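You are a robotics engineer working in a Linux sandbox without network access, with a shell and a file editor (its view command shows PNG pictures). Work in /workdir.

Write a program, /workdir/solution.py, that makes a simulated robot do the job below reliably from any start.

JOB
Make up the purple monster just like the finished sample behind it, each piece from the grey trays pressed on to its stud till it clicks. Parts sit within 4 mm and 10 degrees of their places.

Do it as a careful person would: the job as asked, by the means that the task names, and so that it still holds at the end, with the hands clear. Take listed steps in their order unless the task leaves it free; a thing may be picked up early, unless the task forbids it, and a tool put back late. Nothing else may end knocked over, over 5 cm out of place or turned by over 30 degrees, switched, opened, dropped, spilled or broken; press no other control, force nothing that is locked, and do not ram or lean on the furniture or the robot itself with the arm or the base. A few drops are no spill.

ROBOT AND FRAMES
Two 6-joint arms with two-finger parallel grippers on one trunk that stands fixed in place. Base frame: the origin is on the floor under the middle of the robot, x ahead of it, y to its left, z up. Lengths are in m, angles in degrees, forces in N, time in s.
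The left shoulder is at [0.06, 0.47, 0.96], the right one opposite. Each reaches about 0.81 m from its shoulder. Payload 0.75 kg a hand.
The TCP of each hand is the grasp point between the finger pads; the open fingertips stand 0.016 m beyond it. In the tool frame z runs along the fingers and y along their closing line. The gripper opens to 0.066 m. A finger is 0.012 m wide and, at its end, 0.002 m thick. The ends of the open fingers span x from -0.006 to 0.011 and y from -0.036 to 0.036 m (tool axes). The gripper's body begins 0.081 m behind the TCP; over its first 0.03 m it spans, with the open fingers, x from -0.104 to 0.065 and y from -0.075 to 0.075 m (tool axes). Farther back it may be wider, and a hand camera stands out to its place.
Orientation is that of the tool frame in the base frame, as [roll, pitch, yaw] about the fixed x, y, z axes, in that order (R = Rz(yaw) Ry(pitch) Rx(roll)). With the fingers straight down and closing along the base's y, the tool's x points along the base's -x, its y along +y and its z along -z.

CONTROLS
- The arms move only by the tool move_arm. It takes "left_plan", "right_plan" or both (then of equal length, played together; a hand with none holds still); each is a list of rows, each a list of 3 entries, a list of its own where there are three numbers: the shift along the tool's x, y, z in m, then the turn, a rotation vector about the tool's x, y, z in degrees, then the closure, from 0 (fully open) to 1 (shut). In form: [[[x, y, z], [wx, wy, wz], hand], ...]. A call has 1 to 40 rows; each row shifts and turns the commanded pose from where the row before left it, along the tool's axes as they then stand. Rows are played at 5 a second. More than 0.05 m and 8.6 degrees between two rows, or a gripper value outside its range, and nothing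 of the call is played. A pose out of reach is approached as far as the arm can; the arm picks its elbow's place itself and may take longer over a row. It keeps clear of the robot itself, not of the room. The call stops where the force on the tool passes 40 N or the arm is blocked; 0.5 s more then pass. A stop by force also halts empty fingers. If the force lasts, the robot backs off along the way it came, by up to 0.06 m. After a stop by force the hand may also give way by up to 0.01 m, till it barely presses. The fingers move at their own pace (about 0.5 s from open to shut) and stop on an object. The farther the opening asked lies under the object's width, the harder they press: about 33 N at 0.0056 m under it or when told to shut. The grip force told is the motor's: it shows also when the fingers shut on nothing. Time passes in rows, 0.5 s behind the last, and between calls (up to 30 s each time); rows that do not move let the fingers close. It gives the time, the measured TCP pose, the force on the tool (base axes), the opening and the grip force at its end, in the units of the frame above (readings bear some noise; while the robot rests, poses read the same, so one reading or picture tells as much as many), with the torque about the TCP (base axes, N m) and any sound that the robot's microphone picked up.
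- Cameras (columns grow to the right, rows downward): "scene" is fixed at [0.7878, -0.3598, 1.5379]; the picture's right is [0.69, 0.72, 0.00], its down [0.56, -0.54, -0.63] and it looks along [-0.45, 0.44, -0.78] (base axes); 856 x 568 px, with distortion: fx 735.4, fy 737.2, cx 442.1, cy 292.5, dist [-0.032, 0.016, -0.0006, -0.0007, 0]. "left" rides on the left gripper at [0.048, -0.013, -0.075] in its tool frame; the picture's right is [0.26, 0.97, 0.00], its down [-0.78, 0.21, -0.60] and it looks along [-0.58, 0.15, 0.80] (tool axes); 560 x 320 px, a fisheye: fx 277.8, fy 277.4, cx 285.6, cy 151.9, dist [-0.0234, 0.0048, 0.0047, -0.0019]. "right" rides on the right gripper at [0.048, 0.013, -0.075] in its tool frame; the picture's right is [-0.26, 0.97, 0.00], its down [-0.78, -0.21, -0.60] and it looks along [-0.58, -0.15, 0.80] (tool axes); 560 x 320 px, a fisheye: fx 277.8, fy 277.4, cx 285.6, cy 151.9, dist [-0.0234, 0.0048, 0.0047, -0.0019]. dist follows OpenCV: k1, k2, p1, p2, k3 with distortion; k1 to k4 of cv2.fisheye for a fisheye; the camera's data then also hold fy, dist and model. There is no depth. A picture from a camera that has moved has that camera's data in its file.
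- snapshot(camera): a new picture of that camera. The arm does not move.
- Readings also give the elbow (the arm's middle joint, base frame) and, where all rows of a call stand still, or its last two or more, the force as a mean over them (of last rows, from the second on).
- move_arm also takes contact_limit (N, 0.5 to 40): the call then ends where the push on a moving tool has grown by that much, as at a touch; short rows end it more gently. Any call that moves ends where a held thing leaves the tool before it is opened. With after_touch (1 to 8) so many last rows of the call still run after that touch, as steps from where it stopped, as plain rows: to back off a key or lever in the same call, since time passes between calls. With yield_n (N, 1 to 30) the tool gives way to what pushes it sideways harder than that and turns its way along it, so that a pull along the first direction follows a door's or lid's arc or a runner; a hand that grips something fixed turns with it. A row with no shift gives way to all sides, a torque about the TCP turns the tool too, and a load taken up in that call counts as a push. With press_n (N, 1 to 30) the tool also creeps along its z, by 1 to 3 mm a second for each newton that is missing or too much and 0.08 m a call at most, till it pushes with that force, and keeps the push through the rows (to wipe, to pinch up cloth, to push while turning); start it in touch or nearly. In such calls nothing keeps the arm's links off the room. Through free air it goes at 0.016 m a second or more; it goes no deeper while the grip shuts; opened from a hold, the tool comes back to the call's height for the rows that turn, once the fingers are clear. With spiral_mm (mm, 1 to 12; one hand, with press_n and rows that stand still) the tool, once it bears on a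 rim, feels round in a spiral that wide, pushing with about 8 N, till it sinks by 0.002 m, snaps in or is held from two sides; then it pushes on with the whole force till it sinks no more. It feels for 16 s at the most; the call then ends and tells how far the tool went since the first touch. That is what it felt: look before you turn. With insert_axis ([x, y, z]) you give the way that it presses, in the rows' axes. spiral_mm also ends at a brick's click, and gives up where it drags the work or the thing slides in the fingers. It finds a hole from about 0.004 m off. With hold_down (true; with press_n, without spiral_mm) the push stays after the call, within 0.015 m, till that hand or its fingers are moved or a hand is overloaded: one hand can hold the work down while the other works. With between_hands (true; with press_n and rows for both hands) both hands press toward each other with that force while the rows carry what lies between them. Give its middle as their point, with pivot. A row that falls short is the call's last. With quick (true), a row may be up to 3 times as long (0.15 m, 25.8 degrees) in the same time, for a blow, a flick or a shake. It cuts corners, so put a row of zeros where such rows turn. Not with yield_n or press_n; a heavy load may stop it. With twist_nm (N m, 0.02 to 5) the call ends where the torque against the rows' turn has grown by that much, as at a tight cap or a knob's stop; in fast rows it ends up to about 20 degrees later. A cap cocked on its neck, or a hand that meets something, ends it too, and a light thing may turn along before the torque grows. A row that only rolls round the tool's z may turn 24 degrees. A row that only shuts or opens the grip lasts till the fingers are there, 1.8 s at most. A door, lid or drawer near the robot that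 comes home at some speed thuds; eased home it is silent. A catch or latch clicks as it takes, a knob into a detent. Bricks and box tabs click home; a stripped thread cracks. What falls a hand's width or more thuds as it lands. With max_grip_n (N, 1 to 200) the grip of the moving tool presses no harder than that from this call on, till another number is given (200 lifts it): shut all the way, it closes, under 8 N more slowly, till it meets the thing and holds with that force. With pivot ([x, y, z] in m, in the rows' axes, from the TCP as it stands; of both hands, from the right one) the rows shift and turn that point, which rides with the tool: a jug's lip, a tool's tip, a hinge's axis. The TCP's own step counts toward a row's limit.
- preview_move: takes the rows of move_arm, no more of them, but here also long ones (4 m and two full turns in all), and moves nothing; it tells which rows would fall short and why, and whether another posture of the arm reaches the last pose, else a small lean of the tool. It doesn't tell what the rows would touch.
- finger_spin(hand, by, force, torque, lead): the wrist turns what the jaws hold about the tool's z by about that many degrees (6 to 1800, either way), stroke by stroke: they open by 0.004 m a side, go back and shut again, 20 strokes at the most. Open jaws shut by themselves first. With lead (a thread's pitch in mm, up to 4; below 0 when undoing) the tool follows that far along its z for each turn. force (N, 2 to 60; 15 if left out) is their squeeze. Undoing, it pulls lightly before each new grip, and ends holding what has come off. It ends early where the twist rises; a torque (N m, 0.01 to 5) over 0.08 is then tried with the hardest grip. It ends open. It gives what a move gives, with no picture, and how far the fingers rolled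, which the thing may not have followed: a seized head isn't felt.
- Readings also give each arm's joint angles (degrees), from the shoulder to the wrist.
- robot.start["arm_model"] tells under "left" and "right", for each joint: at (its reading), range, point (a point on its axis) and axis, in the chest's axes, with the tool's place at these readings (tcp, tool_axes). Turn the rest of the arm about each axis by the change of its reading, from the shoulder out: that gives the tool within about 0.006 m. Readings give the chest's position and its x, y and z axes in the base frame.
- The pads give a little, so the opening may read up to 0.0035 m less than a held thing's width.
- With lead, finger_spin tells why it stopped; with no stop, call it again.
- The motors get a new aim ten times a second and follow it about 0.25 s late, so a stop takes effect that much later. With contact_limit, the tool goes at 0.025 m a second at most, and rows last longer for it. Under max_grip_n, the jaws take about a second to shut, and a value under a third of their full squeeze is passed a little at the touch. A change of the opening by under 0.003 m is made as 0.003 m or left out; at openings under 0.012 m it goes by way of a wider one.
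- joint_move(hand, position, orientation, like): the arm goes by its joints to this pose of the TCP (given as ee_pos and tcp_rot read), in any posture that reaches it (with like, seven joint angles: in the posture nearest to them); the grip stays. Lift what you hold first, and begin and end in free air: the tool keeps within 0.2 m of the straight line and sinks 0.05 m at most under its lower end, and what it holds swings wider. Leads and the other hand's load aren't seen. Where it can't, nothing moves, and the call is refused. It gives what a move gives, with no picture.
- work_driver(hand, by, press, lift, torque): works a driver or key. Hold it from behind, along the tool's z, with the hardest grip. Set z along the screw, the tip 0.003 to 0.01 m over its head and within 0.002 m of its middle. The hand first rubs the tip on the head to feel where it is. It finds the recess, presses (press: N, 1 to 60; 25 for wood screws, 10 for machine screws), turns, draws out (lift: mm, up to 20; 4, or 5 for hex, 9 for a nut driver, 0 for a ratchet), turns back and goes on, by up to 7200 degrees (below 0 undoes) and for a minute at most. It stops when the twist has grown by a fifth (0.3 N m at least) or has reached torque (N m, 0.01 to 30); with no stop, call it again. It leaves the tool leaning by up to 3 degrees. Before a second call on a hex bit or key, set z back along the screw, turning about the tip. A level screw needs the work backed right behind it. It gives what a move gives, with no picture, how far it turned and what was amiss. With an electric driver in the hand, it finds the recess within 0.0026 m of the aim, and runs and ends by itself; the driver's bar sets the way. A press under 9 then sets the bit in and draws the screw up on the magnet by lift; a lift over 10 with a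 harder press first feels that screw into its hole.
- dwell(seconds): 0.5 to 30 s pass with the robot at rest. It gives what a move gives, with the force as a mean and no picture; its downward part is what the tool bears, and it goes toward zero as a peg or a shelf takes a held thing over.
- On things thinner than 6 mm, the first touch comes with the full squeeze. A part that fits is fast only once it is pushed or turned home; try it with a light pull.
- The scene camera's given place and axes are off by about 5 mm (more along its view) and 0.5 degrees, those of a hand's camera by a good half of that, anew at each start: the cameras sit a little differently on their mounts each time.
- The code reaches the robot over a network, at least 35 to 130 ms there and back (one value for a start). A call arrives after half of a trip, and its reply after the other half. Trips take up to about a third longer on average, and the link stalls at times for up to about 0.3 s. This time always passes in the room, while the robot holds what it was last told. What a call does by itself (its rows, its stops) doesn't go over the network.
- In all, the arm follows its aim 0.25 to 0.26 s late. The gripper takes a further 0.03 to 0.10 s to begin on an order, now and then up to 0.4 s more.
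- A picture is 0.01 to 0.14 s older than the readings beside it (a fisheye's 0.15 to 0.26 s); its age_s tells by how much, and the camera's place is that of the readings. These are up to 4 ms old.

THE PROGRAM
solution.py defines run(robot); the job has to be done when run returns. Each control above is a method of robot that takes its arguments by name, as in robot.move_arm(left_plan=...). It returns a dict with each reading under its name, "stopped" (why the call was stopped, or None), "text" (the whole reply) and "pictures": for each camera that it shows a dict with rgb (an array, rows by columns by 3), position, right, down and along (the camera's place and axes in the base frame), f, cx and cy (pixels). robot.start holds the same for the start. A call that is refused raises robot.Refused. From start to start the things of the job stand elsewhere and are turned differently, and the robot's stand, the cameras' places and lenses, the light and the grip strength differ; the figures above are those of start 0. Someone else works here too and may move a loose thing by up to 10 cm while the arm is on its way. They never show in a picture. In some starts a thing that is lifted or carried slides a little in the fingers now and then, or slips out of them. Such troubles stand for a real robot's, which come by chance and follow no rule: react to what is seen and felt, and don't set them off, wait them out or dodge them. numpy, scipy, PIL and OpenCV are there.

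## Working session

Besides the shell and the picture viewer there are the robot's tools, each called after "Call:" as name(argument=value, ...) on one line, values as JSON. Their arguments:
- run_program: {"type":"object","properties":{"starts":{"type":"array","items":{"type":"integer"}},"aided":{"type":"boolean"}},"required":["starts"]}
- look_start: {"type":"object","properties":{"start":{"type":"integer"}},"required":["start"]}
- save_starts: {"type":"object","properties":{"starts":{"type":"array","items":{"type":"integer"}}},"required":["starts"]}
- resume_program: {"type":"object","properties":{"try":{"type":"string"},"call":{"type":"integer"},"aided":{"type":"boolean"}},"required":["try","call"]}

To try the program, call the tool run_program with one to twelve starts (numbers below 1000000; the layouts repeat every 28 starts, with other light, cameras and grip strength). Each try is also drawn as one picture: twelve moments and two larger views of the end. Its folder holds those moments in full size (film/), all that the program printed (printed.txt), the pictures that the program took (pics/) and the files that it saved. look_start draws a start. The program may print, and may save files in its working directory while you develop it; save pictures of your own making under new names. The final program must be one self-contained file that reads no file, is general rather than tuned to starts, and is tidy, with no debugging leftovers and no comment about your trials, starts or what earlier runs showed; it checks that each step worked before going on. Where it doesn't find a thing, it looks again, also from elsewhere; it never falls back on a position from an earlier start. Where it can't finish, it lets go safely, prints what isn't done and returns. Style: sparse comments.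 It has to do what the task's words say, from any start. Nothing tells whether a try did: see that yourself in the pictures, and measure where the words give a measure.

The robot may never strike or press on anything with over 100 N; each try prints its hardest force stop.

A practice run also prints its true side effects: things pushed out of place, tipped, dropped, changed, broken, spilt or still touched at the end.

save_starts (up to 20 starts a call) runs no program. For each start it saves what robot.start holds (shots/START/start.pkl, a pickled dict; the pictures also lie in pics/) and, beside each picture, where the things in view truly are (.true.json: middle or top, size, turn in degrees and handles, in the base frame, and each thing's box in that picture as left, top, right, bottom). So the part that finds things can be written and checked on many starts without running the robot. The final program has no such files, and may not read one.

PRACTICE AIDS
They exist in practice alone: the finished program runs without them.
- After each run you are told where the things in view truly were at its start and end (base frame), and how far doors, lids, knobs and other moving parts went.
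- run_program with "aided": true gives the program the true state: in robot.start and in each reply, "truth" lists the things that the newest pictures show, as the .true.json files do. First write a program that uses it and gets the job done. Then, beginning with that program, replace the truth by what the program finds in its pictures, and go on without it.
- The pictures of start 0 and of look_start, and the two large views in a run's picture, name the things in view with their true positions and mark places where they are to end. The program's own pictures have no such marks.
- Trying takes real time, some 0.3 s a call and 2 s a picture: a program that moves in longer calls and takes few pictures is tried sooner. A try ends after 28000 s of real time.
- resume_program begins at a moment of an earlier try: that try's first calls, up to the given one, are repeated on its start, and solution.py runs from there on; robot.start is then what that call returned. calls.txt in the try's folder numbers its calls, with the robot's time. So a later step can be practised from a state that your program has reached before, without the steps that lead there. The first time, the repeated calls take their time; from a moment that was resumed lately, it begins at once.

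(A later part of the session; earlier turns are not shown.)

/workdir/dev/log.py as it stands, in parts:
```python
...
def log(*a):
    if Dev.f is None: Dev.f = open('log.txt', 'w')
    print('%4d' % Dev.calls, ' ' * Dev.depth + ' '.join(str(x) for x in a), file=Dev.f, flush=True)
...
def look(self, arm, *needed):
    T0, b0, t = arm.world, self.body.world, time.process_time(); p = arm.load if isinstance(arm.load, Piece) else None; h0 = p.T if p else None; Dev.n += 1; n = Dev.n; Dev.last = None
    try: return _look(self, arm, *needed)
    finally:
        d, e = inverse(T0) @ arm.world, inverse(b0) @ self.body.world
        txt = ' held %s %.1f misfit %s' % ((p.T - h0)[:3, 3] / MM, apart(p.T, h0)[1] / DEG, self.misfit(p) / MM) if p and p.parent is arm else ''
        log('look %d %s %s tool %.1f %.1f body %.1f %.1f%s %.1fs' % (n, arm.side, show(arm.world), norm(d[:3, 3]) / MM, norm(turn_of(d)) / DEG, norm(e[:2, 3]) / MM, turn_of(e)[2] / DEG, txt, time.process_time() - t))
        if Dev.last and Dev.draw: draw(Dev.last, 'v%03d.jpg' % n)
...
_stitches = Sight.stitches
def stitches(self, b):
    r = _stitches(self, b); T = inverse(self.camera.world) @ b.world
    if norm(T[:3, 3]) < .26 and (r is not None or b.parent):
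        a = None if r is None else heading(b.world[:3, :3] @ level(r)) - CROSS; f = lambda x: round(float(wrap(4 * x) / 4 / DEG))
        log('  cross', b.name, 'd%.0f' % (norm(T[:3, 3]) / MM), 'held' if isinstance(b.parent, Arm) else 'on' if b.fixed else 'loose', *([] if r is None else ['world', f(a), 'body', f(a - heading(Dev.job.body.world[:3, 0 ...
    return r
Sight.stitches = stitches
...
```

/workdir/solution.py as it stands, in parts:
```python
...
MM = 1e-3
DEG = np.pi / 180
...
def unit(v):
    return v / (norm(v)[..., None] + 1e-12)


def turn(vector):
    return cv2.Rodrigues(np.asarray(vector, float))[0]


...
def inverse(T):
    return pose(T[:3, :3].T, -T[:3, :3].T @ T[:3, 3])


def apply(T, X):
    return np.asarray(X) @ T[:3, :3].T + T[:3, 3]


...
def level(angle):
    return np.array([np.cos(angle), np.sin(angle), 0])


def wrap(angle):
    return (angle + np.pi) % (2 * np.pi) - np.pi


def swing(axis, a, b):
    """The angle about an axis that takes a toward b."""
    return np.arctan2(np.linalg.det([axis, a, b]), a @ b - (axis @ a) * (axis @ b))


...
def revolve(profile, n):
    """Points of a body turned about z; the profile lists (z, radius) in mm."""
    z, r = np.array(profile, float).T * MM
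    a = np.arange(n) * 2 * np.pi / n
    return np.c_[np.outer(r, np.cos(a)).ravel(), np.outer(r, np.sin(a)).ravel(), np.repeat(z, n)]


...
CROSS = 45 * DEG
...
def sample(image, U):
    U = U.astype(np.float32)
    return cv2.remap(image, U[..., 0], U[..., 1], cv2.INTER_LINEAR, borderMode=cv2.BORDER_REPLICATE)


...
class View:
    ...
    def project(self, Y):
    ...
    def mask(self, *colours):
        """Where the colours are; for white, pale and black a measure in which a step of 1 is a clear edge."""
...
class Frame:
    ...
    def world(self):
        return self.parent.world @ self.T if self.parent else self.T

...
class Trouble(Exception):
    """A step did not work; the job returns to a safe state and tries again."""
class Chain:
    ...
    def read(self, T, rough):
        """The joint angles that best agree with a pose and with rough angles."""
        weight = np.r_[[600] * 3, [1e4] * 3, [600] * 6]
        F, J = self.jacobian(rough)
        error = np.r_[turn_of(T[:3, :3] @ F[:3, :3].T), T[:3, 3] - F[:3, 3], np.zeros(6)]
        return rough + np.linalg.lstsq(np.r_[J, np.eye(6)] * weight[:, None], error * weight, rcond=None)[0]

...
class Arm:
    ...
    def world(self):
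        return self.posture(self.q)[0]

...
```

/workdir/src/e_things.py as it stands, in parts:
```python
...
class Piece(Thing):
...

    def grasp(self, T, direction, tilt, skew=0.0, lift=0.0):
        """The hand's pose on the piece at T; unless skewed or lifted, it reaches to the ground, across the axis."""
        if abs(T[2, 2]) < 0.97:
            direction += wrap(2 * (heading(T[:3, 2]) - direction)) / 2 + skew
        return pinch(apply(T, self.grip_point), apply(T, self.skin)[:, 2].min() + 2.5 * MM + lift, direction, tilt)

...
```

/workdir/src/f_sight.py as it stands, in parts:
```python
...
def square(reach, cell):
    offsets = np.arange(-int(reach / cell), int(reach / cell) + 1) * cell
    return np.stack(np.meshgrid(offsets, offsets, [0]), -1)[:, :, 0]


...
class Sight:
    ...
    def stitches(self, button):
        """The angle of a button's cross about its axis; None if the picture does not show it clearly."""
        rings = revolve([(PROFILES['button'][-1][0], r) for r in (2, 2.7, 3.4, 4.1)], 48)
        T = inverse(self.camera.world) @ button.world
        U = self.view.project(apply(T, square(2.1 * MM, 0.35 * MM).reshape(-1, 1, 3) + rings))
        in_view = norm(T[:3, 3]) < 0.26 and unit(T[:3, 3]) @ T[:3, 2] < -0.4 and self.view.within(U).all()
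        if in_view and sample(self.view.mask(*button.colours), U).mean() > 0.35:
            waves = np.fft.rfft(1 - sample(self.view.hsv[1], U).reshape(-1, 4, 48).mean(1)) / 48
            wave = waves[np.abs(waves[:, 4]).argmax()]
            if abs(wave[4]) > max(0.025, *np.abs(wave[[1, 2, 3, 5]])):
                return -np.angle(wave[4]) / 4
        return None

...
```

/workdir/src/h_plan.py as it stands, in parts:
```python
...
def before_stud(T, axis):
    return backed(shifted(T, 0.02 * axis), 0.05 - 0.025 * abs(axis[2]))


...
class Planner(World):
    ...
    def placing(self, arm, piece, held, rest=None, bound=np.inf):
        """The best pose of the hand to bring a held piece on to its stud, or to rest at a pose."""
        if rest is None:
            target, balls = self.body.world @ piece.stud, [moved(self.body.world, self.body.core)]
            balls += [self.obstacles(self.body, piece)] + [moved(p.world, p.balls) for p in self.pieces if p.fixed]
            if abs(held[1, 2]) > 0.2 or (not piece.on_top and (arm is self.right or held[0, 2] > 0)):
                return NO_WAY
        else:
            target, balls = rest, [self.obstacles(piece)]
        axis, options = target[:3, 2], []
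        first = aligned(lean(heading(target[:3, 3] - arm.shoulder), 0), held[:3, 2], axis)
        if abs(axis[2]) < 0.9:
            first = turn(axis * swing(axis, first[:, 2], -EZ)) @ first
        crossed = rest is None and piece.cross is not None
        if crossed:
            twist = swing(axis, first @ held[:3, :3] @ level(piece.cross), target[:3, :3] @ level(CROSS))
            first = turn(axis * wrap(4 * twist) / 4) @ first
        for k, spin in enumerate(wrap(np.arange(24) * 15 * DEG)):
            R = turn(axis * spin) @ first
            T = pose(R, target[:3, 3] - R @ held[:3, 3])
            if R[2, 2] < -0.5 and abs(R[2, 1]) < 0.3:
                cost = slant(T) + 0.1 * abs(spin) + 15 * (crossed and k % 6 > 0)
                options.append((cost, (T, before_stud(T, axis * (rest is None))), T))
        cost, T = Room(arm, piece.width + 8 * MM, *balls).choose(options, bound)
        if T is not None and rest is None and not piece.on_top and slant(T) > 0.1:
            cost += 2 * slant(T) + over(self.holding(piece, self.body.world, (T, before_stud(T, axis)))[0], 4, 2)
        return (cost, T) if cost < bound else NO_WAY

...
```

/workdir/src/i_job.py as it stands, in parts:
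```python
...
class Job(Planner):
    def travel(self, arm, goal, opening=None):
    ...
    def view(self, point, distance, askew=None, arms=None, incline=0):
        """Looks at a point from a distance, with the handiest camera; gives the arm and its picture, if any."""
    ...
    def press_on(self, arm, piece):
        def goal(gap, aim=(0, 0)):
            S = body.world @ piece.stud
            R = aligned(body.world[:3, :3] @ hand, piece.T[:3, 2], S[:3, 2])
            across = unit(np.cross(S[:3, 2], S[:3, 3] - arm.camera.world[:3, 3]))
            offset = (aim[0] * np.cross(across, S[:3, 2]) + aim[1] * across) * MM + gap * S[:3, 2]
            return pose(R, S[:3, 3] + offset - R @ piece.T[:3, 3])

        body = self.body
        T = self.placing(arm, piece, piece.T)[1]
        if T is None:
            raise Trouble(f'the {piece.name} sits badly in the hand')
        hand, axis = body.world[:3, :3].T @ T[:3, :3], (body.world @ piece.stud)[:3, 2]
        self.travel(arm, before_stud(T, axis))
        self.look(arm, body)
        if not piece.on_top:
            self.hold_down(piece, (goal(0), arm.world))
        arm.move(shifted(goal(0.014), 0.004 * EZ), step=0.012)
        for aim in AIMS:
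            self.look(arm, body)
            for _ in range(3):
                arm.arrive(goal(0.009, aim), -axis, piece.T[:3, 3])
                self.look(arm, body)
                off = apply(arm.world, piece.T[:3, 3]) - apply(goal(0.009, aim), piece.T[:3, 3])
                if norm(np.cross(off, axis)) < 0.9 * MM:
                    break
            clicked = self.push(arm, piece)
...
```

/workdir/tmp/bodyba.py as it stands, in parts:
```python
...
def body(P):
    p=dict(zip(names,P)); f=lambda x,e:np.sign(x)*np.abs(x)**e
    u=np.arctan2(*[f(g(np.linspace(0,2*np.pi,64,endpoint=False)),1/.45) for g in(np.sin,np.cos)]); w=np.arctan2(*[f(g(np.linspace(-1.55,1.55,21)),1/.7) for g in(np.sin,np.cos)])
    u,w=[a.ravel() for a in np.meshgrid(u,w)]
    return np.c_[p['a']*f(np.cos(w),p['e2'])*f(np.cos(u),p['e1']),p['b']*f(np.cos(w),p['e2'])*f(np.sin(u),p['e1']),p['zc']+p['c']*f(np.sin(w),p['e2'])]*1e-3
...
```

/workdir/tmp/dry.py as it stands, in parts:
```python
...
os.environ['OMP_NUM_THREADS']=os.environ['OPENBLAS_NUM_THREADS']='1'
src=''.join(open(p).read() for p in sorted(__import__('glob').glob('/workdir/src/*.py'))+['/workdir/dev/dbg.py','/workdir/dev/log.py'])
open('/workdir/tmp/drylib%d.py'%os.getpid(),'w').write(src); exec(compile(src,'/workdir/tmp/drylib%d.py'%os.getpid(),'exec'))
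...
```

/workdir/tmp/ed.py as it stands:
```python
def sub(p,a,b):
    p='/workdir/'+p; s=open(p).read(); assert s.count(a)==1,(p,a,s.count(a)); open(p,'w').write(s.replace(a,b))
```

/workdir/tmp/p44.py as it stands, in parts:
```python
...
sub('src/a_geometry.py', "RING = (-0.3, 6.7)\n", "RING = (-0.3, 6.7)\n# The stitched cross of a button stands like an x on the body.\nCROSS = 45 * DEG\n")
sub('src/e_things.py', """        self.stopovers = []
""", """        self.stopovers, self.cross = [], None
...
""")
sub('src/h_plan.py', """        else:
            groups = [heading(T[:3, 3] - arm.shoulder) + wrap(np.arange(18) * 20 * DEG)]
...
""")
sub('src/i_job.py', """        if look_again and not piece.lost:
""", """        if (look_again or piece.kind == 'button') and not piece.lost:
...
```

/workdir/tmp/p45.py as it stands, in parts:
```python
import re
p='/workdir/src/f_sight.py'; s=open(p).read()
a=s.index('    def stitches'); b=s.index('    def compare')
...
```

View /workdir/tmp/z.png

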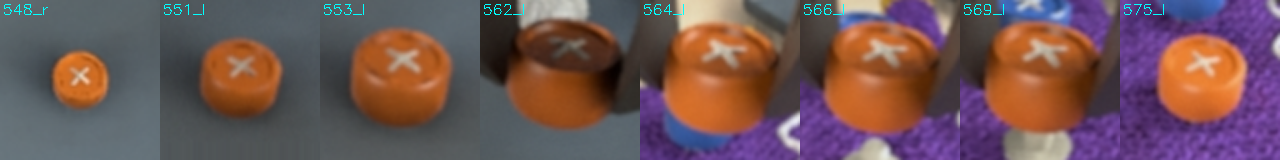

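```bash
cd /workdir/tmp && cat > p46.py <<'EOF'
from ed import sub
sub('src/e_things.py', """    def grasp(self, T, direction, tilt, skew=0.0, lift=0.0):
""", """    def twist(self, R, S):
        \"\"\"The least turn about a stud at S that sets the piece's cross right, if it has one and is turned by R.\"\"\"
        if self.cross is None:
            return 0.0
        return wrap(4 * swing(S[:3, 2], R @ level(self.cross), S[:3, :3] @ level(CROSS))) / 4

    def grasp(self, T, direction, tilt, skew=0.0, lift=0.0):
""")
sub('src/h_plan.py', """            twist = swing(axis, first @ held[:3, :3] @ level(piece.cross), target[:3, :3] @ level(CROSS))
            first = turn(axis * wrap(4 * twist) / 4) @ first
""", """            first = turn(axis * piece.twist(first @ held[:3, :3], target)) @ first
""")
sub('src/i_job.py', """        body = self.body
        T = self.placing(arm, piece, piece.T)[1]
        if T is None:
            raise Trouble(f'the {piece.name} sits badly in the hand')
        hand, axis = body.world[:3, :3].T @ T[:3, :3], (body.world @ piece.stud)[:3, 2]
        self.travel(arm, before_stud(T, axis))
        self.look(arm, body)
""", """        body = self.body
        for _ in range(3):
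            T = self.placing(arm, piece, piece.T)[1]
            if T is None:
                raise Trouble(f'the {piece.name} sits badly in the hand')
            hand, axis = body.world[:3, :3].T @ T[:3, :3], (body.world @ piece.stud)[:3, 2]
            self.travel(arm, before_stud(T, axis))
            self.look(arm, body)
            if abs(piece.twist(piece.world[:3, :3], body.world @ piece.stud)) < 4 * DEG:
                break
""")
sub('src/f_sight.py', """        if in_view and sample(self.view.mask(*button.colours), U).mean() > 0.35:
""", """        held = button.parent is self.camera.parent
        if in_view and (held or sample(self.view.mask(*button.colours), U).mean() > 0.35):
""")
sub('dev/log.py', """    r = _stitches(self, b); T = inverse(self.camera.world) @ b.world
""", """    r = _stitches(self, b); T = inverse(self.camera.world) @ b.world
    if b.parent is self.camera.parent:
        U = self.view.project(apply(T, square(2.1 * MM, 0.35 * MM).reshape(-1, 1, 3) + revolve([(12, x) for x in (2, 2.7, 3.4, 4.1)], 48))); w = np.fft.rfft(1 - sample(self.view.hsv[1], U).reshape(-1, 4, 48).mean(1)) / 48; w = w[np.abs(w[:, 4]).argmax()]
        log('  waves %.2f %.2f' % (unit(T[:3, 3]) @ T[:3, 2], sample(self.view.mask(*b.colours), U).mean()), (np.abs(w[1:6]) * 1000).round().astype(int), 'own %.0f' % (wrap(-np.angle(w[4])) / 4 / DEG))
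""")
EOF
python p46.py; cd ..; python build.py solution.py dev/dbg.py dev/log.py; python -c "import ast;ast.parse(open('solution.py').read())"
```

```text
(no output)
```

Call:
run_program(starts=[103,42], aided=true)

```text
start 103: the program ran to its end; ended at 1387 s after 654 calls; force stops 0; side effects: none; picture: runs/034_start103/film.png
truly, at the start (base frame, m): monster body middle [0.534, 0.317, 0.771], turned 78.0 degrees; monster big eye middle [0.489, -0.113, 0.766], turned -98.0 degrees; monster nose middle [0.497, -0.059, 0.762], turned -98.0 degrees; monster small eye middle [0.435, 0.066, 0.765], turned -98.0 degrees; monster belly button middle [0.427, 0.012, 0.76], turned -98.0 degrees; monster horn middle [0.534, 0.681, 0.765], turned 88.0 degrees; monster ear middle [0.514, 0.055, 0.766], turned -98.0 degrees; monster yellow-handed arm middle [0.456, 0.545, 0.764], turned -89.0 degrees; monster red-footed leg middle [0.454, 0.71, 0.767], turned -89.0 degrees; monster small eye middle [0.419, -0.042, 0.765], turned -98.0 degrees; monster belly button middle [0.411, -0.097, 0.76], turned -98.0 degrees; monster horn middle [0.537, 0.586, 0.765], turned 88.0 degrees; monster ear middle [0.506, -0.005, 0.766], turned -98.0 degrees; monster red-handed arm middle [0.453, 0.654, 0.764], turned -89.0 degrees; monster yellow-footed leg middle [0.457, 0.6, 0.767], turned -89.0 degrees; face tray middle [0.462, -0.024, 0.755], turned -98.0 degrees
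truly, at the end (base frame, m): monster body middle [0.416, 0.219, 0.771], turned 138.0 degrees; monster big eye middle [0.389, 0.188, 0.808], turned -119.0 degrees; monster nose middle [0.412, 0.214, 0.804], turned -39.0 degrees; monster small eye middle [0.371, 0.219, 0.807], turned -86.0 degrees; monster belly button middle [0.458, 0.237, 0.801], turned -41.0 degrees; monster horn middle [0.336, 0.166, 0.771], turned 138.0 degrees; monster ear middle [0.338, 0.24, 0.771], turned 48.0 degrees; monster yellow-handed arm middle [0.493, 0.172, 0.771], turned -132.0 degrees; monster red-footed leg middle [0.503, 0.278, 0.771], turned -42.0 degrees; monster small eye middle [0.422, 0.174, 0.807], turned -84.0 degrees; monster belly button middle [0.43, 0.263, 0.801], turned -39.0 degrees; monster horn middle [0.374, 0.133, 0.771], turned 138.0 degrees; monster ear middle [0.446, 0.144, 0.771], turned -132.0 degrees; monster red-handed arm middle [0.361, 0.289, 0.771], turned 48.0 degrees; monster yellow-footed leg middle [0.466, 0.312, 0.771], turned -42.0 degrees; limb tray middle [0.484, 0.625, 0.755], turned -89.0 degrees
All pieces are on.

start 42: the program ran to its end; ended at 1648 s after 783 calls; force stops 0; side effects: none; picture: runs/034_start42/film.png
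truly, at the start (base frame, m): monster body middle [0.585, 0.194, 0.771], turned -5.0 degrees; monster big eye middle [0.473, -0.251, 0.766], turned -88.0 degrees; monster nose middle [0.471, -0.196, 0.762], turned -88.0 degrees; monster small eye middle [0.387, -0.084, 0.765], turned -88.0 degrees; monster belly button middle [0.389, -0.139, 0.76], turned -88.0 degrees; monster horn middle [0.512, 0.57, 0.765], turned 96.0 degrees; monster ear middle [0.467, -0.081, 0.766], turned -88.0 degrees; monster yellow-handed arm middle [0.454, 0.424, 0.764], turned -80.0 degrees; monster red-footed leg middle [0.428, 0.587, 0.767], turned -80.0 degrees; monster small eye middle [0.391, -0.194, 0.765], turned -88.0 degrees; monster belly button middle [0.393, -0.249, 0.76], turned -88.0 degrees; monster horn middle [0.528, 0.476, 0.765], turned 96.0 degrees; monster ear middle [0.469, -0.141, 0.766], turned -88.0 degrees; monster red-handed arm middle [0.436, 0.532, 0.764], turned -80.0 degrees; monster yellow-footed leg middle [0.447, 0.478, 0.767], turned -80.0 degrees; face tray middle [0.43, -0.167, 0.755], turned -88.0 degrees
truly, at the end (base frame, m): monster body middle [0.445, 0.103, 0.771], turned -107.0 degrees; monster big eye middle [0.484, 0.091, 0.808], turned -56.0 degrees; monster nose middle [0.451, 0.101, 0.804], turned -92.0 degrees; monster small eye middle [0.464, 0.062, 0.807], turned -135.0 degrees; monster belly button middle [0.411, 0.134, 0.801], turned -107.0 degrees; monster horn middle [0.526, 0.052, 0.771], turned 73.0 degrees; monster ear middle [0.458, 0.023, 0.771], turned 163.0 degrees; monster yellow-handed arm middle [0.456, 0.192, 0.771], turned -17.0 degrees; monster red-footed leg middle [0.355, 0.157, 0.771], turned 73.0 degrees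; monster small eye middle [0.484, 0.127, 0.807], turned -18.0 degrees; monster belly button middle [0.399, 0.097, 0.801], turned -18.0 degrees; monster horn middle [0.541, 0.1, 0.771], turned 73.0 degrees; monster ear middle [0.501, 0.162, 0.771], turned -17.0 degrees; monster red-handed arm middle [0.404, 0.024, 0.771], turned 163.0 degrees; monster yellow-footed leg middle [0.34, 0.109, 0.771], turned 73.0 degrees; limb tray middle [0.47, 0.507, 0.755], turned -80.0 degrees
truly, parts that move: knitting mill crank turns from 0 (shut) to 360 (open) degrees: 0 at the start, 0 to 0 on the way, 0 at the end
All pieces are on.
```

```bash
cd /workdir; for R in runs/034*; do echo; echo $R; grep "waves\|cross.*held\|TROUBLE\|Traceback\|pick.*button\|press_on.*button" $R/log.txt | cut -c1-90 | sed 's/  */ /g; s/ button//; s/cross //; s/^ *[0-9]* //' | tr '\n' ';'; done
```

```text
runs/034_start103
pick left blue [-1.68 0 0 0];waves -0.91 0.49 [ 16 10 15 116 7] own -40;blue d103 held world -10 body 32;press_on left blue;waves -0.92 0.53 [ 17 10 19 135 13] own -38;blue d102 held world -42 body 0;waves -0.92 0.53 [ 8 8 15 142 9] own -39;blue d102 held world -42 body 0;waves -0.92 0.54 [ 5 10 4 144 10] own -40;blue d102 held world -42 body 0;waves -0.92 0.54 [ 3 11 6 145 15] own -41;blue d102 held world -42 body 0;pick left orange [-0.49 0.524 0 0];waves -0.58 0.45 [24 10 12 60 13] own 38;orange d100 held world -11 body 31;press_on left orange;waves -0.58 0.55 [28 21 14 75 9] own 15;orange d100 held world 25 body -23;waves -0.58 0.56 [24 21 27 71 11] own 17;orange d101 held world -39 body 2;waves -0.58 0.55 [18 24 16 70 17] own 19;orange d101 held world -38 body 3;waves -0.59 0.57 [23 25 16 69 18] own 20;orange d101 held world -38 body 4;
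runs/034_start42
TROUBLE the fingers missed the body;TROUBLE the fingers missed the body;TROUBLE the fingers missed the body;TROUBLE the left arm does not reach;TROUBLE the second ear is not where it was;pick left blue [-1.08 0.524 0 0];waves -0.58 0.46 [23 23 19 79 12] own -36;blue d106 held world 1 body 19;press_on left blue;waves -0.58 0.44 [10 21 9 75 17] own -39;blue d106 held world -19 body -1;waves -0.58 0.43 [17 20 15 73 13] own -40;blue d106 held world -19 body -1;waves -0.58 0.41 [19 21 5 74 14] own -39;blue d106 held world -18 body 0;pick right orange [-0.196 0.349 0 0];waves -0.72 0.28 [32 8 9 61 10] own -38;orange d108 held world 3 body 20;press_on right orange;waves -0.73 0.60 [ 23 17 14 108 12] own -39;orange d108 held world -18 body -1;waves -0.74 0.60 [ 13 19 4 108 20] own -39;orange d108 held world -17 body 0;waves -0.74 0.59 [ 14 18 9 113 14] own -40;orange d108 held world -18 body -1;waves -0.75 0.61 [ 19 20 7 112 15] own -40;orange d108 held world -18 body -1;
```

```bash
cd /workdir && ls && ls src dev old tmp | head -100 && wc -l src/*.py
```

```text
build.py
dev
old
pics
runs
shots
solution.py
src
start0
tmp
dev:
__pycache__
base.py
cal0.py
dbg.py
drop.py
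e1.py
e2.py
e3.py
e4.py
e5.py
e6.py
e7.py
e8.py
e9.py
exp.py
log.py
vis.py

old:
sol_022.py
solution_033.py
src1
src2
src3
src4
src5
src6
src7
src8

src:
a_geometry.py
b_vision.py
c_belief.py
d_arm.py
e_things.py
f_sight.py
g_world.py
h_plan.py
i_job.py

tmp:
a.txt
a1.py
a2.py
a3.py
a4.py
ba.py
bodyba.py
c1.pkl
c2.pkl
camerr.py
col.py
crop.py
d3a.txt
d3b.txt
dA.txt
dB.txt
dry.py
dry0.txt
dry1.txt
dry10.txt
dry103.txt
dry11.txt
dry12.txt
dry13.txt
dry14.txt
dry15.txt
dry16.txt
dry17.txt
dry18.txt
dry19.txt
dry2.py
dry2.txt
dry20.txt
dry200.txt
dry201.txt
dry202.txt
dry203.txt
dry204.txt
dry205.txt
dry206.txt
dry207.txt
dry21.txt
dry210.txt
dry211.txt
dry212.txt
dry213.txt
dry214.txt
dry215.txt
dry216.txt
dry217.txt
dry22.txt
dry23.txt
dry24.txt
dry25.txt
dry26.txt
dry27.txt
dry28.txt
   284 src/a_geometry.py
   140 src/b_vision.py
   110 src/c_belief.py
   247 src/d_arm.py
   225 src/e_things.py
   249 src/f_sight.py
   174 src/g_world.py
   380 src/h_plan.py
   391 src/i_job.py
  2200 total
```

```bash
cd /workdir && cat tmp/lg.py && ls -d */ && ls tries 2>/dev/null | tail -20
```

```text
import sys,re,glob
d=sorted(glob.glob('/workdir/runs/'+sys.argv[1]+'*'))[0]
for r in sys.argv[2:]:
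    a,b=map(int,r.split('-'))
    for L in open(d+'/log.txt'):
        m=re.match(r'\s*(\d+)\s+(.*)',L)
        if m and a<=int(m[1])<=b and not m[2].startswith(('locate','->','push ','take_hold','route')):
            t=re.sub(r'(\d\.\d)\d+',r'\1',re.sub(r'\s+',' ',m[2])) if not m[2].startswith(('weak','found')) else re.sub(r'\s+',' ',m[2])
            print(m[1],re.sub(r' \d+\.\ds$','',t).replace('[ ','[').replace(' ]',']')[:170])
    print()
dev/
old/
pics/
runs/
shots/
src/
start0/
tmp/
```

```bash
cd /workdir && cat src/i_job.py
```

```text
# ---------------------------------------------------------------- the job

# Each push aims the socket this far from home (mm) and leans on it with this force (N).
PUSHES = (3, 0), (1, 3), (0, 6), (0, 9), (0, 12), (0, 15), (0, 18), (0, 22), (0, 26), (0, 30), (0, 35)
# Where the socket is aimed in turn, along the line of sight and across it (mm).
AIMS = (0, 0), (0, 0), (1.8, 0), (-1.8, 0), (0, 1.8), (0, -1.8)
HOLD_FORCE = 18
PIN_WIDTHS = 3 * MM, 8 * MM
TIME_ALLOWED = 9000


class Job(Planner):
    def travel(self, arm, goal, opening=None):
        if not arm.in_step:
            arm.jump(arm.q)
        opening = None if arm.load else opening
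        path = self.way_to(arm, goal, max(arm.width, opening or 0))
        arm.follow(path, opening)
        if np.abs(arm.q - path[-1]).max() > 2.5 * DEG:
            arm.jump(path[-1])

    def park(self, arm):
        if not arm.parked:
            x = self.field.centre[0] - 0.07 if self.field else 0.26
            self.travel(arm, pose(DOWN, [x, 0.58 if arm is self.left else -0.45, 0.94 if self.field else 1.02]))
            arm.parked = True

    def view(self, point, distance, askew=None, arms=None, incline=0):
        """Looks at a point from a distance, with the handiest camera; gives the arm and its picture, if any."""
        for arm in arms or sorted(self.arms, key=lambda arm: (bool(arm.load), norm(point - arm.shoulder))):
            ahead = -np.degrees(heading(point - arm.shoulder))
            T = self.viewpoint(arm, point, distance, ahead if askew is None else askew, incline)
            if T is not None:
                self.park(arm.other)
                self.travel(arm, T, FULL_WIDTH)
                return arm, self.look(arm)
        return None, None

    def scan(self, things, centre, reach, distance, offsets):
        """Looks around a point till these things are found, or the views are used up."""
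        for offset in offsets:
            if any(thing.lost for thing in things):
                point = np.r_[centre[:2] + offset, TABLE_Z + 0.01]
                arm, view = self.view(point, distance)
                for thing in things:
                    if view and thing.lost:
                        self.spot(arm, view, thing, point, reach)

    def survey(self):
        """Finds the body, the sample and the trays, and learns how the arms and their cameras truly stand."""
        left, body = self.left, self.body
        self.park(self.right)
        for x, y in product((0.28, 0.2), (0.22, 0.1, 0.34, -0.02, 0.46)):
            T = pose(DOWN, [x, y, 1.1])
            if (body.lost or self.sample.lost) and left.solve(T) is not None:
                self.travel(left, T, FULL_WIDTH)
                view = self.look(left)
                if not body.lost or self.spot(left, view, body, np.array([x + 0.17, y, TABLE_Z]), 0.3):
                    if self.sample.lost and self.spot(left, view, self.sample, body.middle + 0.16 * EX, 0.17):
                        self.read_sample(left, view)
        if body.lost or self.sample.lost:
            raise Trouble('the body or the sample was not found')
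        views = {left: ((0.28, -45), (0.22, 0), (0.28, 45)), self.right: ((0.3, 0), (0.21, 15))}
        loose = sorted(self.pieces, key=lambda piece: piece.kind == 'big eye')
        for arm, tray, side in zip(self.arms, self.trays, (1, -1)):
            for distance, askew in views[arm]:
                self.view(body.middle, distance, askew, [arm])
            for offset in (0.32, 0.22, 0.42, 0.52):
                if tray.lost:
                    self.scan([tray], body.middle + [-0.04, side * offset, 0], 0.2, 0.42, [(0, 0)])
            if tray.lost:
                raise Trouble('a tray was not found')
            self.scan(loose, tray.middle, 0.15, 0.34, [(0, 0)])
        for tray in self.trays[::-1]:
            self.scan(loose, tray.middle, 0.17, 0.3, [(0, 0.06), (0, -0.06)])
        self.fence()

    def find(self, thing):
        """Looks for a missing thing where it last was, then around there, then all over the table."""
        around = [(0, 0)] + [0.11 * level(a)[:2] for a in np.arange(6) * 60 * DEG]
        distance = 0.24 if isinstance(thing, Piece) else 0.36
        if thing.known:
            self.scan([thing], thing.middle, 0.15, distance, around)
        everywhere = [(x, y) for x in (0, 0.13, -0.08) for y in np.arange(-0.48, 0.5, 0.16)]
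        self.scan([thing], self.field.centre, 0.17, distance + 0.06, everywhere)
        if thing.lost and isinstance(thing, Piece) and not thing.strayed:
            thing.strayed = True
            thing.tumble()
            self.find(thing)
        if thing.lost:
            thing.known = thing is self.body
            raise Trouble(f'the {thing.name} was not found')

    def study(self, piece):
        """Views a round piece from several sides, till one of its postures stands out."""
        axes, scores = np.array(piece.postures)[:, :, 2], []
        for askew in (0, 110, -110, 55, -55):
            before = piece.middle
            arm, view = self.view(before, 0.15, askew, incline=20)
            if piece.lost or view is None:
                raise Trouble(f'the {piece.name} was lost from sight')
            scores = scores * bool(norm(piece.middle - before) < 0.015) + [self.sight(arm, view).compare(piece)]
            total = np.sum(scores, 0)
            best = total.argmax()
            if len(scores) > 1 and total[best] - total[axes @ axes[best] < 0.8].max() > 2 * piece.width / MM:
                break
        piece.found_at(piece.turned_to(piece.postures[best]))
        self.settle(arm, view, [piece])
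        lowest, ground = min(piece.skin, key=piece.world[2, :3].dot), self.ground(piece.middle)
        if piece.tumbled and apply(piece.world, lowest)[2] < ground + 4 * MM:
            piece.tie([lowest], [EZ], ground, 0.5 * MM)
        piece.studied = True

    def grip(self, arm, thing, grasp, opening, widths):
        """Comes down on a thing, looking as it goes, and shuts the fingers; grasp() gives the hand's pose."""
        self.travel(arm, backed(grasp(), 0.055 if isinstance(thing, Piece) else 0.035), opening)
        self.look(arm, thing)
        arm.move(backed(grasp(), 0.022))
        self.look(arm, thing)
        G = grasp()
        arm.move(backed(G, 0.006), step=0.01)
        if arm.arrive(G, G[:3, 3] - backed(G, 1)[:3, 3], tolerance=1.2 * MM) < 4 * MM:
            arm.play([], 0, still=3)
            if widths[0] < arm.width < widths[1]:
                return
            arm.play([], opening, still=3)
        thing.doubt(10, 5)
        thing.tumble()
        raise Trouble(f'the fingers missed the {thing.name}')

    def take_hold(self, arm, thing, *how):
        self.park(arm.other)
        self.grip(arm, thing, *how)
        thing.hang_on(arm)
        arm.load, arm.clicked, thing.false_places = thing, False, []

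    def let_go(self, arm):
        """Eases off, opens a little and draws back."""
        arm.ease()
        self.unload(arm)
        arm.play([], arm.width + 10 * MM, still=3)
        arm.wobble.loosen(spread(0.3, 0.7))
        arm.move(backed(arm.world, 0.045), step=0.012)

    def pick(self, arm, piece, grasp):
        room = Room(arm, piece.width + 20 * MM, self.obstacles(piece))
        roomy = room.clearance(arm.reach(piece.grasp(piece.world, *grasp))) > 6 * MM
        opening = piece.width + (20 if roomy else 13) * MM
        widths = piece.width + np.array([-4.5, 7 if grasp[2] else 1.5]) * MM
        self.take_hold(arm, piece, lambda: piece.grasp(piece.world, *grasp), opening, widths)
        piece.studied = False
        piece.loosen(spread(np.array([3, 1, 3]), np.array([0.4, 2, 0.4])))
        centred = [piece.grip_point] * 2 if grasp[2] else [np.zeros(3), 2 * piece.anchor]
        piece.tie(np.array(centred), [EY, EY], 0, 0.15 * MM, arm)
        arm.move(backed(arm.world, 0.04), step=0.012)
        self.look(arm)

    def shed(self, arm, piece):
        """Lets go of a piece that sits badly in the hand, with the fingertips just over a free spot."""
        poses = [(cost, pinch(X, X[2] + 4 * MM, heading(X - arm.shoulder), 0))
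                 for cost, X in self.free_spots(arm, piece)]
        T = Room(arm, piece.width + 10 * MM, self.obstacles()).choose([(cost, [T], T) for cost, T in poses])[1]
        if T is None:
            raise Trouble(f'there is no place for the {piece.name}')
        self.travel(arm, backed(T, 0.035))
        arm.move(T, step=0.01)
        self.let_go(arm)
        piece.drop()

    def set_down(self, arm, piece):
        self.park(arm.other)
        T = self.stopover(arm, piece, partial(self.placing, arm, piece, piece.T))[1]
        if T is None:
            return self.shed(arm, piece)
        rest = T @ piece.T
        self.travel(arm, backed(T, 0.035))
        self.look(arm)
        R = aligned(T[:3, :3], piece.T[:3, 2], rest[:3, 2])
        T = pose(R, rest[:3, 3] - R @ piece.T[:3, 3])
        arm.move(shifted(T, 0.006 * EZ), step=0.01)
        arm.arrive(shifted(T, -1 * MM * EZ), -EZ, tolerance=3 * MM, tries=2)
        self.let_go(arm)
        piece.stopovers.append(piece.middle)
        self.look(arm)

    def present(self, piece):
        """Slides and turns the body, by a pin of its face, till it lies well for a piece."""
        side = [p for p in self.pieces if p is not piece and not p.fixed and p.stud[:3, 2] @ piece.stud[:3, 2] > 0.9]
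        for _ in range(5):
            goal = self.berth(piece) if piece.on_top else self.station([piece] + side)
            if goal is None:
                return
            path = self.track(goal)
            held, count = self.handle(path, piece.stud[:3, 3] if piece.on_top else min(FACE_PINS, key=norm))
            self.take_hold(self.left, self.body, lambda: self.body.world @ held, PIN_OPENING, PIN_WIDTHS)
            held = inverse(self.body.T)
            self.left.move(*[shifted(W @ held, 1 * MM * EZ) for W in path[:count]], step=0.015)
            self.let_go(self.left)
            self.look(self.left)
            if self.body.lost:
                self.find(self.body)
        raise Trouble('the body does not come to lie right')

    def hold_down(self, piece, left_poses):
        """Takes the body by a pin of its face with the right hand, and presses it on the table."""
        arm, body = self.right, self.body
        T = self.holding(piece, body.world, left_poses)[1]
        if T is None:
            raise Trouble('the right hand cannot hold the body')
        held = inverse(body.world) @ T
        self.grip(arm, body, lambda: body.world @ held, PIN_OPENING, PIN_WIDTHS)
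        touch, give = arm.aim + arm.rates(arm.q, -EZ) * 2 * MM, arm.give(-EZ, TIP_CORNER)
        arm.creep([touch + give * force for force in np.linspace(0, HOLD_FORCE, 7)])
        body.doubt(2, 2)

    def push(self, arm, piece):
        """Pushes harder step by step; tells whether the piece clicked home."""
        axis = (self.body.world @ piece.stud)[:3, 2]
        start, away = arm.aim, self.misfit(piece)[2]
        rate, give = arm.rates(arm.q, -axis), arm.give(-axis, piece.T[:3, 3])
        for gap, force in PUSHES:
            aim = start + rate * (away - gap * MM) + give * force
            arm.creep([(arm.aim + aim) / 2, aim])
            self.check_load(arm)
            if arm.clicked:
                return True
            left = self.misfit(piece)[2]
            if (force >= 6 and left > 5.2 * MM) or left < -6 * MM or arm.force > 30:
                break
        arm.creep(np.linspace(arm.aim, start - rate * 4 * MM, 5)[1:])
        return arm.clicked

    def press_on(self, arm, piece):
        def goal(gap, aim=(0, 0)):
            S = body.world @ piece.stud
            R = aligned(body.world[:3, :3] @ hand, piece.T[:3, 2], S[:3, 2])
            across = unit(np.cross(S[:3, 2], S[:3, 3] - arm.camera.world[:3, 3]))
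            offset = (aim[0] * np.cross(across, S[:3, 2]) + aim[1] * across) * MM + gap * S[:3, 2]
            return pose(R, S[:3, 3] + offset - R @ piece.T[:3, 3])

        body = self.body
        for _ in range(3):
            T = self.placing(arm, piece, piece.T)[1]
            if T is None:
                raise Trouble(f'the {piece.name} sits badly in the hand')
            hand, axis = body.world[:3, :3].T @ T[:3, :3], (body.world @ piece.stud)[:3, 2]
            self.travel(arm, before_stud(T, axis))
            self.look(arm, body)
            if abs(piece.twist(piece.world[:3, :3], body.world @ piece.stud)) < 4 * DEG:
                break
        if not piece.on_top:
            self.hold_down(piece, (goal(0), arm.world))
        arm.move(shifted(goal(0.014), 0.004 * EZ), step=0.012)
        for aim in AIMS:
            self.look(arm, body)
            for _ in range(3):
                arm.arrive(goal(0.009, aim), -axis, piece.T[:3, 3])
                self.look(arm, body)
                off = apply(arm.world, piece.T[:3, 3]) - apply(goal(0.009, aim), piece.T[:3, 3])
                if norm(np.cross(off, axis)) < 0.9 * MM:
                    break
            clicked = self.push(arm, piece)
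            body.doubt(1.5, 1.5)
            if clicked:
                return self.withdraw(arm, piece)
            piece.doubt(2, 1)
        piece.tumble()
        raise Trouble(f'the {piece.name} does not go on')

    def withdraw(self, arm, piece):
        self.let_go(arm)
        if not piece.on_top:
            self.let_go(self.right)
            self.body.doubt(2, 2)
        self.look(arm)

    def recover(self):
        """Brings both hands into free air, whatever they were doing."""
        for arm in self.arms:
            with suppress(Trouble):
                arm.play([], still=2)
                self.check_load(arm)
            with suppress(Trouble):
                if arm.closure == 1 and (arm.clicked or not isinstance(arm.load, Piece)):
                    self.let_go(arm)
                elif arm.load and not self.body.missing and norm(self.misfit(arm.load)) < 0.012:
                    arm.move(shifted(arm.world, 0.012 * (self.body.world @ arm.load.stud)[:3, 2]), step=0.004)
            with suppress(Trouble):
                if arm.world[2, 3] < TABLE_Z + 0.09:
                    arm.move(backed(arm.world, 0.04), step=0.012)

    def get_ready(self):
        """Finds the big things that have been moved and empties the hands."""
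        for thing in self.trays + [self.body]:
            if thing.lost and thing.known:
                self.find(thing)
        for arm in self.arms:
            if arm.load:
                self.set_down(arm, arm.load)

    def advance(self, piece, look_again):
        """Takes a piece one stage on: on to its stud, or to where the other hand can reach it."""
        self.get_ready()
        if (look_again or piece.kind == 'button') and not piece.lost:
            self.view(piece.middle, 0.2)
        if piece.lost:
            self.find(piece)
        self.unfence(piece, 0.04)
        if piece.ambiguous:
            self.study(piece)
        on_body = piece.middle[2] > TABLE_Z + BODY_TOP
        if not on_body:
            self.present(piece)
        if piece.ambiguous:
            self.study(piece)
        arm, grasp, direct = self.route(piece)
        self.pick(arm, piece, grasp)
        if direct and (piece.on_top or not on_body):
            self.press_on(arm, piece)
        else:
            self.set_down(arm, piece)

    def attempt(self, step, *arguments):
        """Runs a step and tells whether it went through; after trouble both hands are in free air."""
        try:
            step(*arguments)
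        except Exception as trouble:
            print(f'Trouble: {trouble}.')
            self.recover()
            return False
        return True

    def inspect(self):
        """Looks the monster over; a piece that shows to be off its stud has to be found and put on again."""
        unseen = [piece for piece in self.pieces if piece.fixed]
        for piece in unseen:
            piece.false_places = []
        for k, askew in enumerate((0, 50, -50, 0, 30, -30)):
            self.get_ready()
            if unseen:
                self.view(unseen[k % len(unseen)].middle if k else self.body.middle, 0.17 if k else 0.2, askew)
                unseen = [piece for piece in unseen if piece not in self.seen]
        for piece in unseen:
            if len(piece.false_places) > 1:
                piece.drop()

    def sides(self):
        """One arm's side, the horns, the other side and the legs, so that the body turns one way."""
        def rank(piece):
            x, y, _ = piece.stud[:3, 2].round()
            return {(first, 0): 0, (0, 1): 1, (-first, 0): 2, (0, -1): 3}[x, y], piece.kind == 'ear'

        first = 1 if self.body.world[1, 0] > 0 else -1
        return sorted((piece for piece in self.pieces if not piece.on_top), key=rank)

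    def put_on(self, pieces):
        for _ in range(3):
            for piece in pieces:
                troubles = 0
                for _ in range(8):
                    if piece.fixed or troubles >= (4 if piece.known else 1) or self.left.time > TIME_ALLOWED:
                        break
                    troubles += not self.attempt(self.advance, piece, troubles > 0)
            if self.attempt(self.inspect) and all(piece.fixed for piece in pieces):
                return

    def work(self):
        if any(self.attempt(self.survey) for _ in range(3)):
            self.put_on(self.sides())
            self.put_on([piece for piece in self.pieces if piece.on_top])

    def finish(self):
        """Puts down whatever is still held and takes both hands away."""
        self.recover()
        for arm in self.arms:
            for _ in range(2):
                if arm.load:
                    self.attempt(self.set_down, arm, arm.load)
            any(self.attempt(self.park, arm) for _ in range(2))


def run(robot):
    job = Job(robot)
    try:
        job.work()
    finally:
        job.finish()
    left_over = [piece.name for piece in job.pieces if not piece.fixed]
    print('Not done: ' + ', '.join(left_over) if left_over else 'All pieces are on.')
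```

```bash
cd /workdir && cat runs/034_start42*/printed.txt | head -50; grep -n "missed\|not reach\|not where" runs/034_start42*/log.txt | head
```

```text
All pieces are on.
66:  38    TROUBLE the fingers missed the body
79:  53    TROUBLE the fingers missed the body
92:  66    TROUBLE the fingers missed the body
105:  81   TROUBLE the left arm does not reach
358: 334    TROUBLE the second ear is not where it was
```

```bash
cd /workdir && sed -n 40,135p runs/034_start42*/log.txt | cut -c1-230
```

```text
  24    locate second ear 0.47 [464.49 -82.62 766.6 ] [1. 0. 0.]
  24    locate blue button 0.73 [ 386.49 -138.12  760.  ] [0. 0. 1.]
  24    found: blue button 1.00 [1.]
  24    locate orange button 0.69 [ 390.99 -247.62  760.  ] [0. 0. 1.]
  24    found: orange button 1.00 [1.]
  24    locate nose 0.71 [ 468.99 -195.12  762.1 ] [0. 0. 1.]
  24    found: nose 1.00 [1.]
  24    locate first small eye 0.94 [ 389.49 -193.62  763.95] [0. 0. 1.]
  24    found: first small eye 0.98 [1. 1.]
  24    locate second small eye 1.00 [384.99 -84.12 763.95] [0. 0. 1.]
  24    found: second small eye 1.00 [1. 1.]
  24    locate big eye 0.89 [ 470.49 -250.62  765.45] [0. 0. 1.]
  24    found: big eye 0.96 [1.]
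  26  look 11 right <371 -92 969 h-1 t0> tool 1.1 0.2 body 0.4 -0.0 0.3s
  26    locate second ear 0.93 [464.7  -80.51 766.6 ] [1. 0. 0.]
  26    found: second ear 0.97 [0.97 0.57]
  26 advance yellow-handed arm False
  26  present yellow-handed arm
  26   station [yellow-handed arm first ear]
  26    -> <480 60 750 h-105 t0> 2.7s
  26   handle [<582 195 750 h-5 t0> <577 188 750 h-10 t0> <572 182 750 h-15 t0> <567 175 750 h-19 t0>] [0.    0.006 0.045]
  26    -> [<-3 6 65 h-0 t24> 22] 0.2s
  26   take_hold left body  0.025 [0.003 0.008]
  29    look 12 left <572 200 859 h-5 t25> tool 0.9 0.2 body 0.8 -0.4 0.3s
  31    look 13 left <576 202 842 h-5 t24> tool 0.8 0.2 body 0.6 0.0 0.3s
  36    arrive [ 1.2  -1.01  1.13] 4
  38    TROUBLE the fingers missed the body
  38 recover
  41 advance yellow-handed arm True
  43  look 14 left <430 425 870 h-7 t0> tool 1.2 0.1 body 0.1 -0.0 0.3s
  43  present yellow-handed arm
  43   station [yellow-handed arm first ear]
  43    -> <480 60 750 h-105 t0> 2.9s
  43   handle [<582 196 750 h-5 t0> <577 189 750 h-10 t0> <572 182 750 h-15 t0> <567 176 750 h-20 t0>] [0.    0.006 0.045]
  43    -> [<-2 3 65 h60 t24> 21] 0.2s
  43   take_hold left body  0.025 [0.003 0.008]
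  45    look 15 left <576 191 858 h55 t24> tool 1.1 0.2 body 0.2 0.1 0.2s
  47    look 16 left <576 195 839 h54 t23> tool 0.5 0.2 body 0.4 0.1 0.2s
  51    arrive [-0.6  -0.47 -0.79] 3
  53    TROUBLE the fingers missed the body
  53 recover
  56 advance yellow-handed arm True
  58  look 17 left <430 426 870 h-6 t0> tool 0.4 0.1 body 0.1 -0.0 0.2s
  58  present yellow-handed arm
  58   station [yellow-handed arm first ear]
  58    -> <470 70 750 h-105 t0> 2.8s
  58   handle [<582 196 750 h-5 t0> <576 190 750 h-10 t0> <570 183 750 h-15 t0> <565 177 750 h-20 t0>] [0.    0.006 0.045]
  58    -> [<-2 3 65 h60 t24> 21] 0.2s
  58   take_hold left body  0.025 [0.003 0.008]
  60    look 18 left <574 191 858 h55 t24> tool 0.8 0.1 body 0.2 0.3 0.2s
  62    look 19 left <578 196 841 h55 t24> tool 0.2 0.2 body 0.2 0.0 0.2s
  64    arrive [-0.61  0.44 -0.47] 1
  66    TROUBLE the fingers missed the body
  66 recover
  69 advance yellow-handed arm True
  71  look 20 left <432 424 876 h-6 t1> tool 0.2 0.0 body 0.1 0.0 0.3s
  71  present yellow-handed arm
  71   station [yellow-handed arm first ear]
  71    -> <470 70 750 h-105 t0> 2.8s
  71   handle [<582 196 750 h-5 t0> <576 190 750 h-10 t0> <571 184 750 h-14 t0> <566 178 750 h-19 t0>] [0.    0.006 0.045]
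  71    -> [<0 5 65 h-60 t12> 22] 0.2s
  71   take_hold left body  0.025 [0.003 0.008]
  73    look 21 left <581 204 855 h-65 t12> tool 0.2 0.1 body 0.8 0.1 0.2s
  75    look 22 left <582 204 840 h-65 t12> tool 0.3 0.0 body 0.2 0.0 0.2s
  77    arrive [ 0.27 -1.14 -0.54] 1
  81   TROUBLE the left arm does not reach
  81 recover
  83 advance first ear False
  83  study first ear
  86   look 23 right <448 -156 829 h39 t20> tool 1.4 0.2 body 1.0 0.3 0.3s
  86     compare [1. 0. 0.] 424 by 109
  88     cross orange button d200 loose world 3 body 17
  88   look 24 right <489 -153 831 h144 t20> tool 0.9 0.4 body 0.8 1.0 0.3s
  88     compare [1. 0. 0.] 524 by 31
  88     found: first ear 1.00 [1.]
  88   studied [ 467.14 -140.79  766.8 ] [1.   0.05 0.02]
  88  present first ear
  88   station [first ear yellow-handed arm]
  88  route first ear
  88   -> [right [0.055 0 0 0] False] 0.4s
  88  pick right first ear [0.055 0 0 0]
  88   take_hold right first ear  0.0452 [0.021 0.027]
  90      weak: orange button 0.52 [0.38]
  90    look 25 right <471 -140 830 h3 t0> tool 0.8 0.2 body 0.4 0.6 0.3s
  92      weak: orange button 0.48 [0.4]
  92    look 26 right <472 -139 800 h4 t1> tool 0.1 0.1 body 0.2 0.1 0.2s
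  97    arrive [-1.07 -0.21 -1.43] 4
 100     weak: orange button 0.48 [0.37]
 100   look 27 right <469 -139 814 h4 t0> tool 0.5 0.2 body 0.6 0.0 held [ 0.26 -0.24 -1.56] 1.0 misfit [ -40.28    0.65 -268.34] 0.2s
 100   in hand [14.45 -0.24  3.14] [-1.    0.01  0.05] w 0.0228
 100  set_down right first ear
 102   look 28 right <373 1 806 h45 t3> tool 1.4 0.3 body 0.7 -0.2 held [-0.08 -0.02 -0.11] 1.4 misfit [ -31.9   120.61 -161.46] 0.3s
 104   arrive [0.11 1.18 1.19] 1
 108   look 29 right <376 3 818 h45 t5> tool 0.4 0.4 body 0.2 -0.0 0.3s
 108 advance first ear False
 108  study first ear
```

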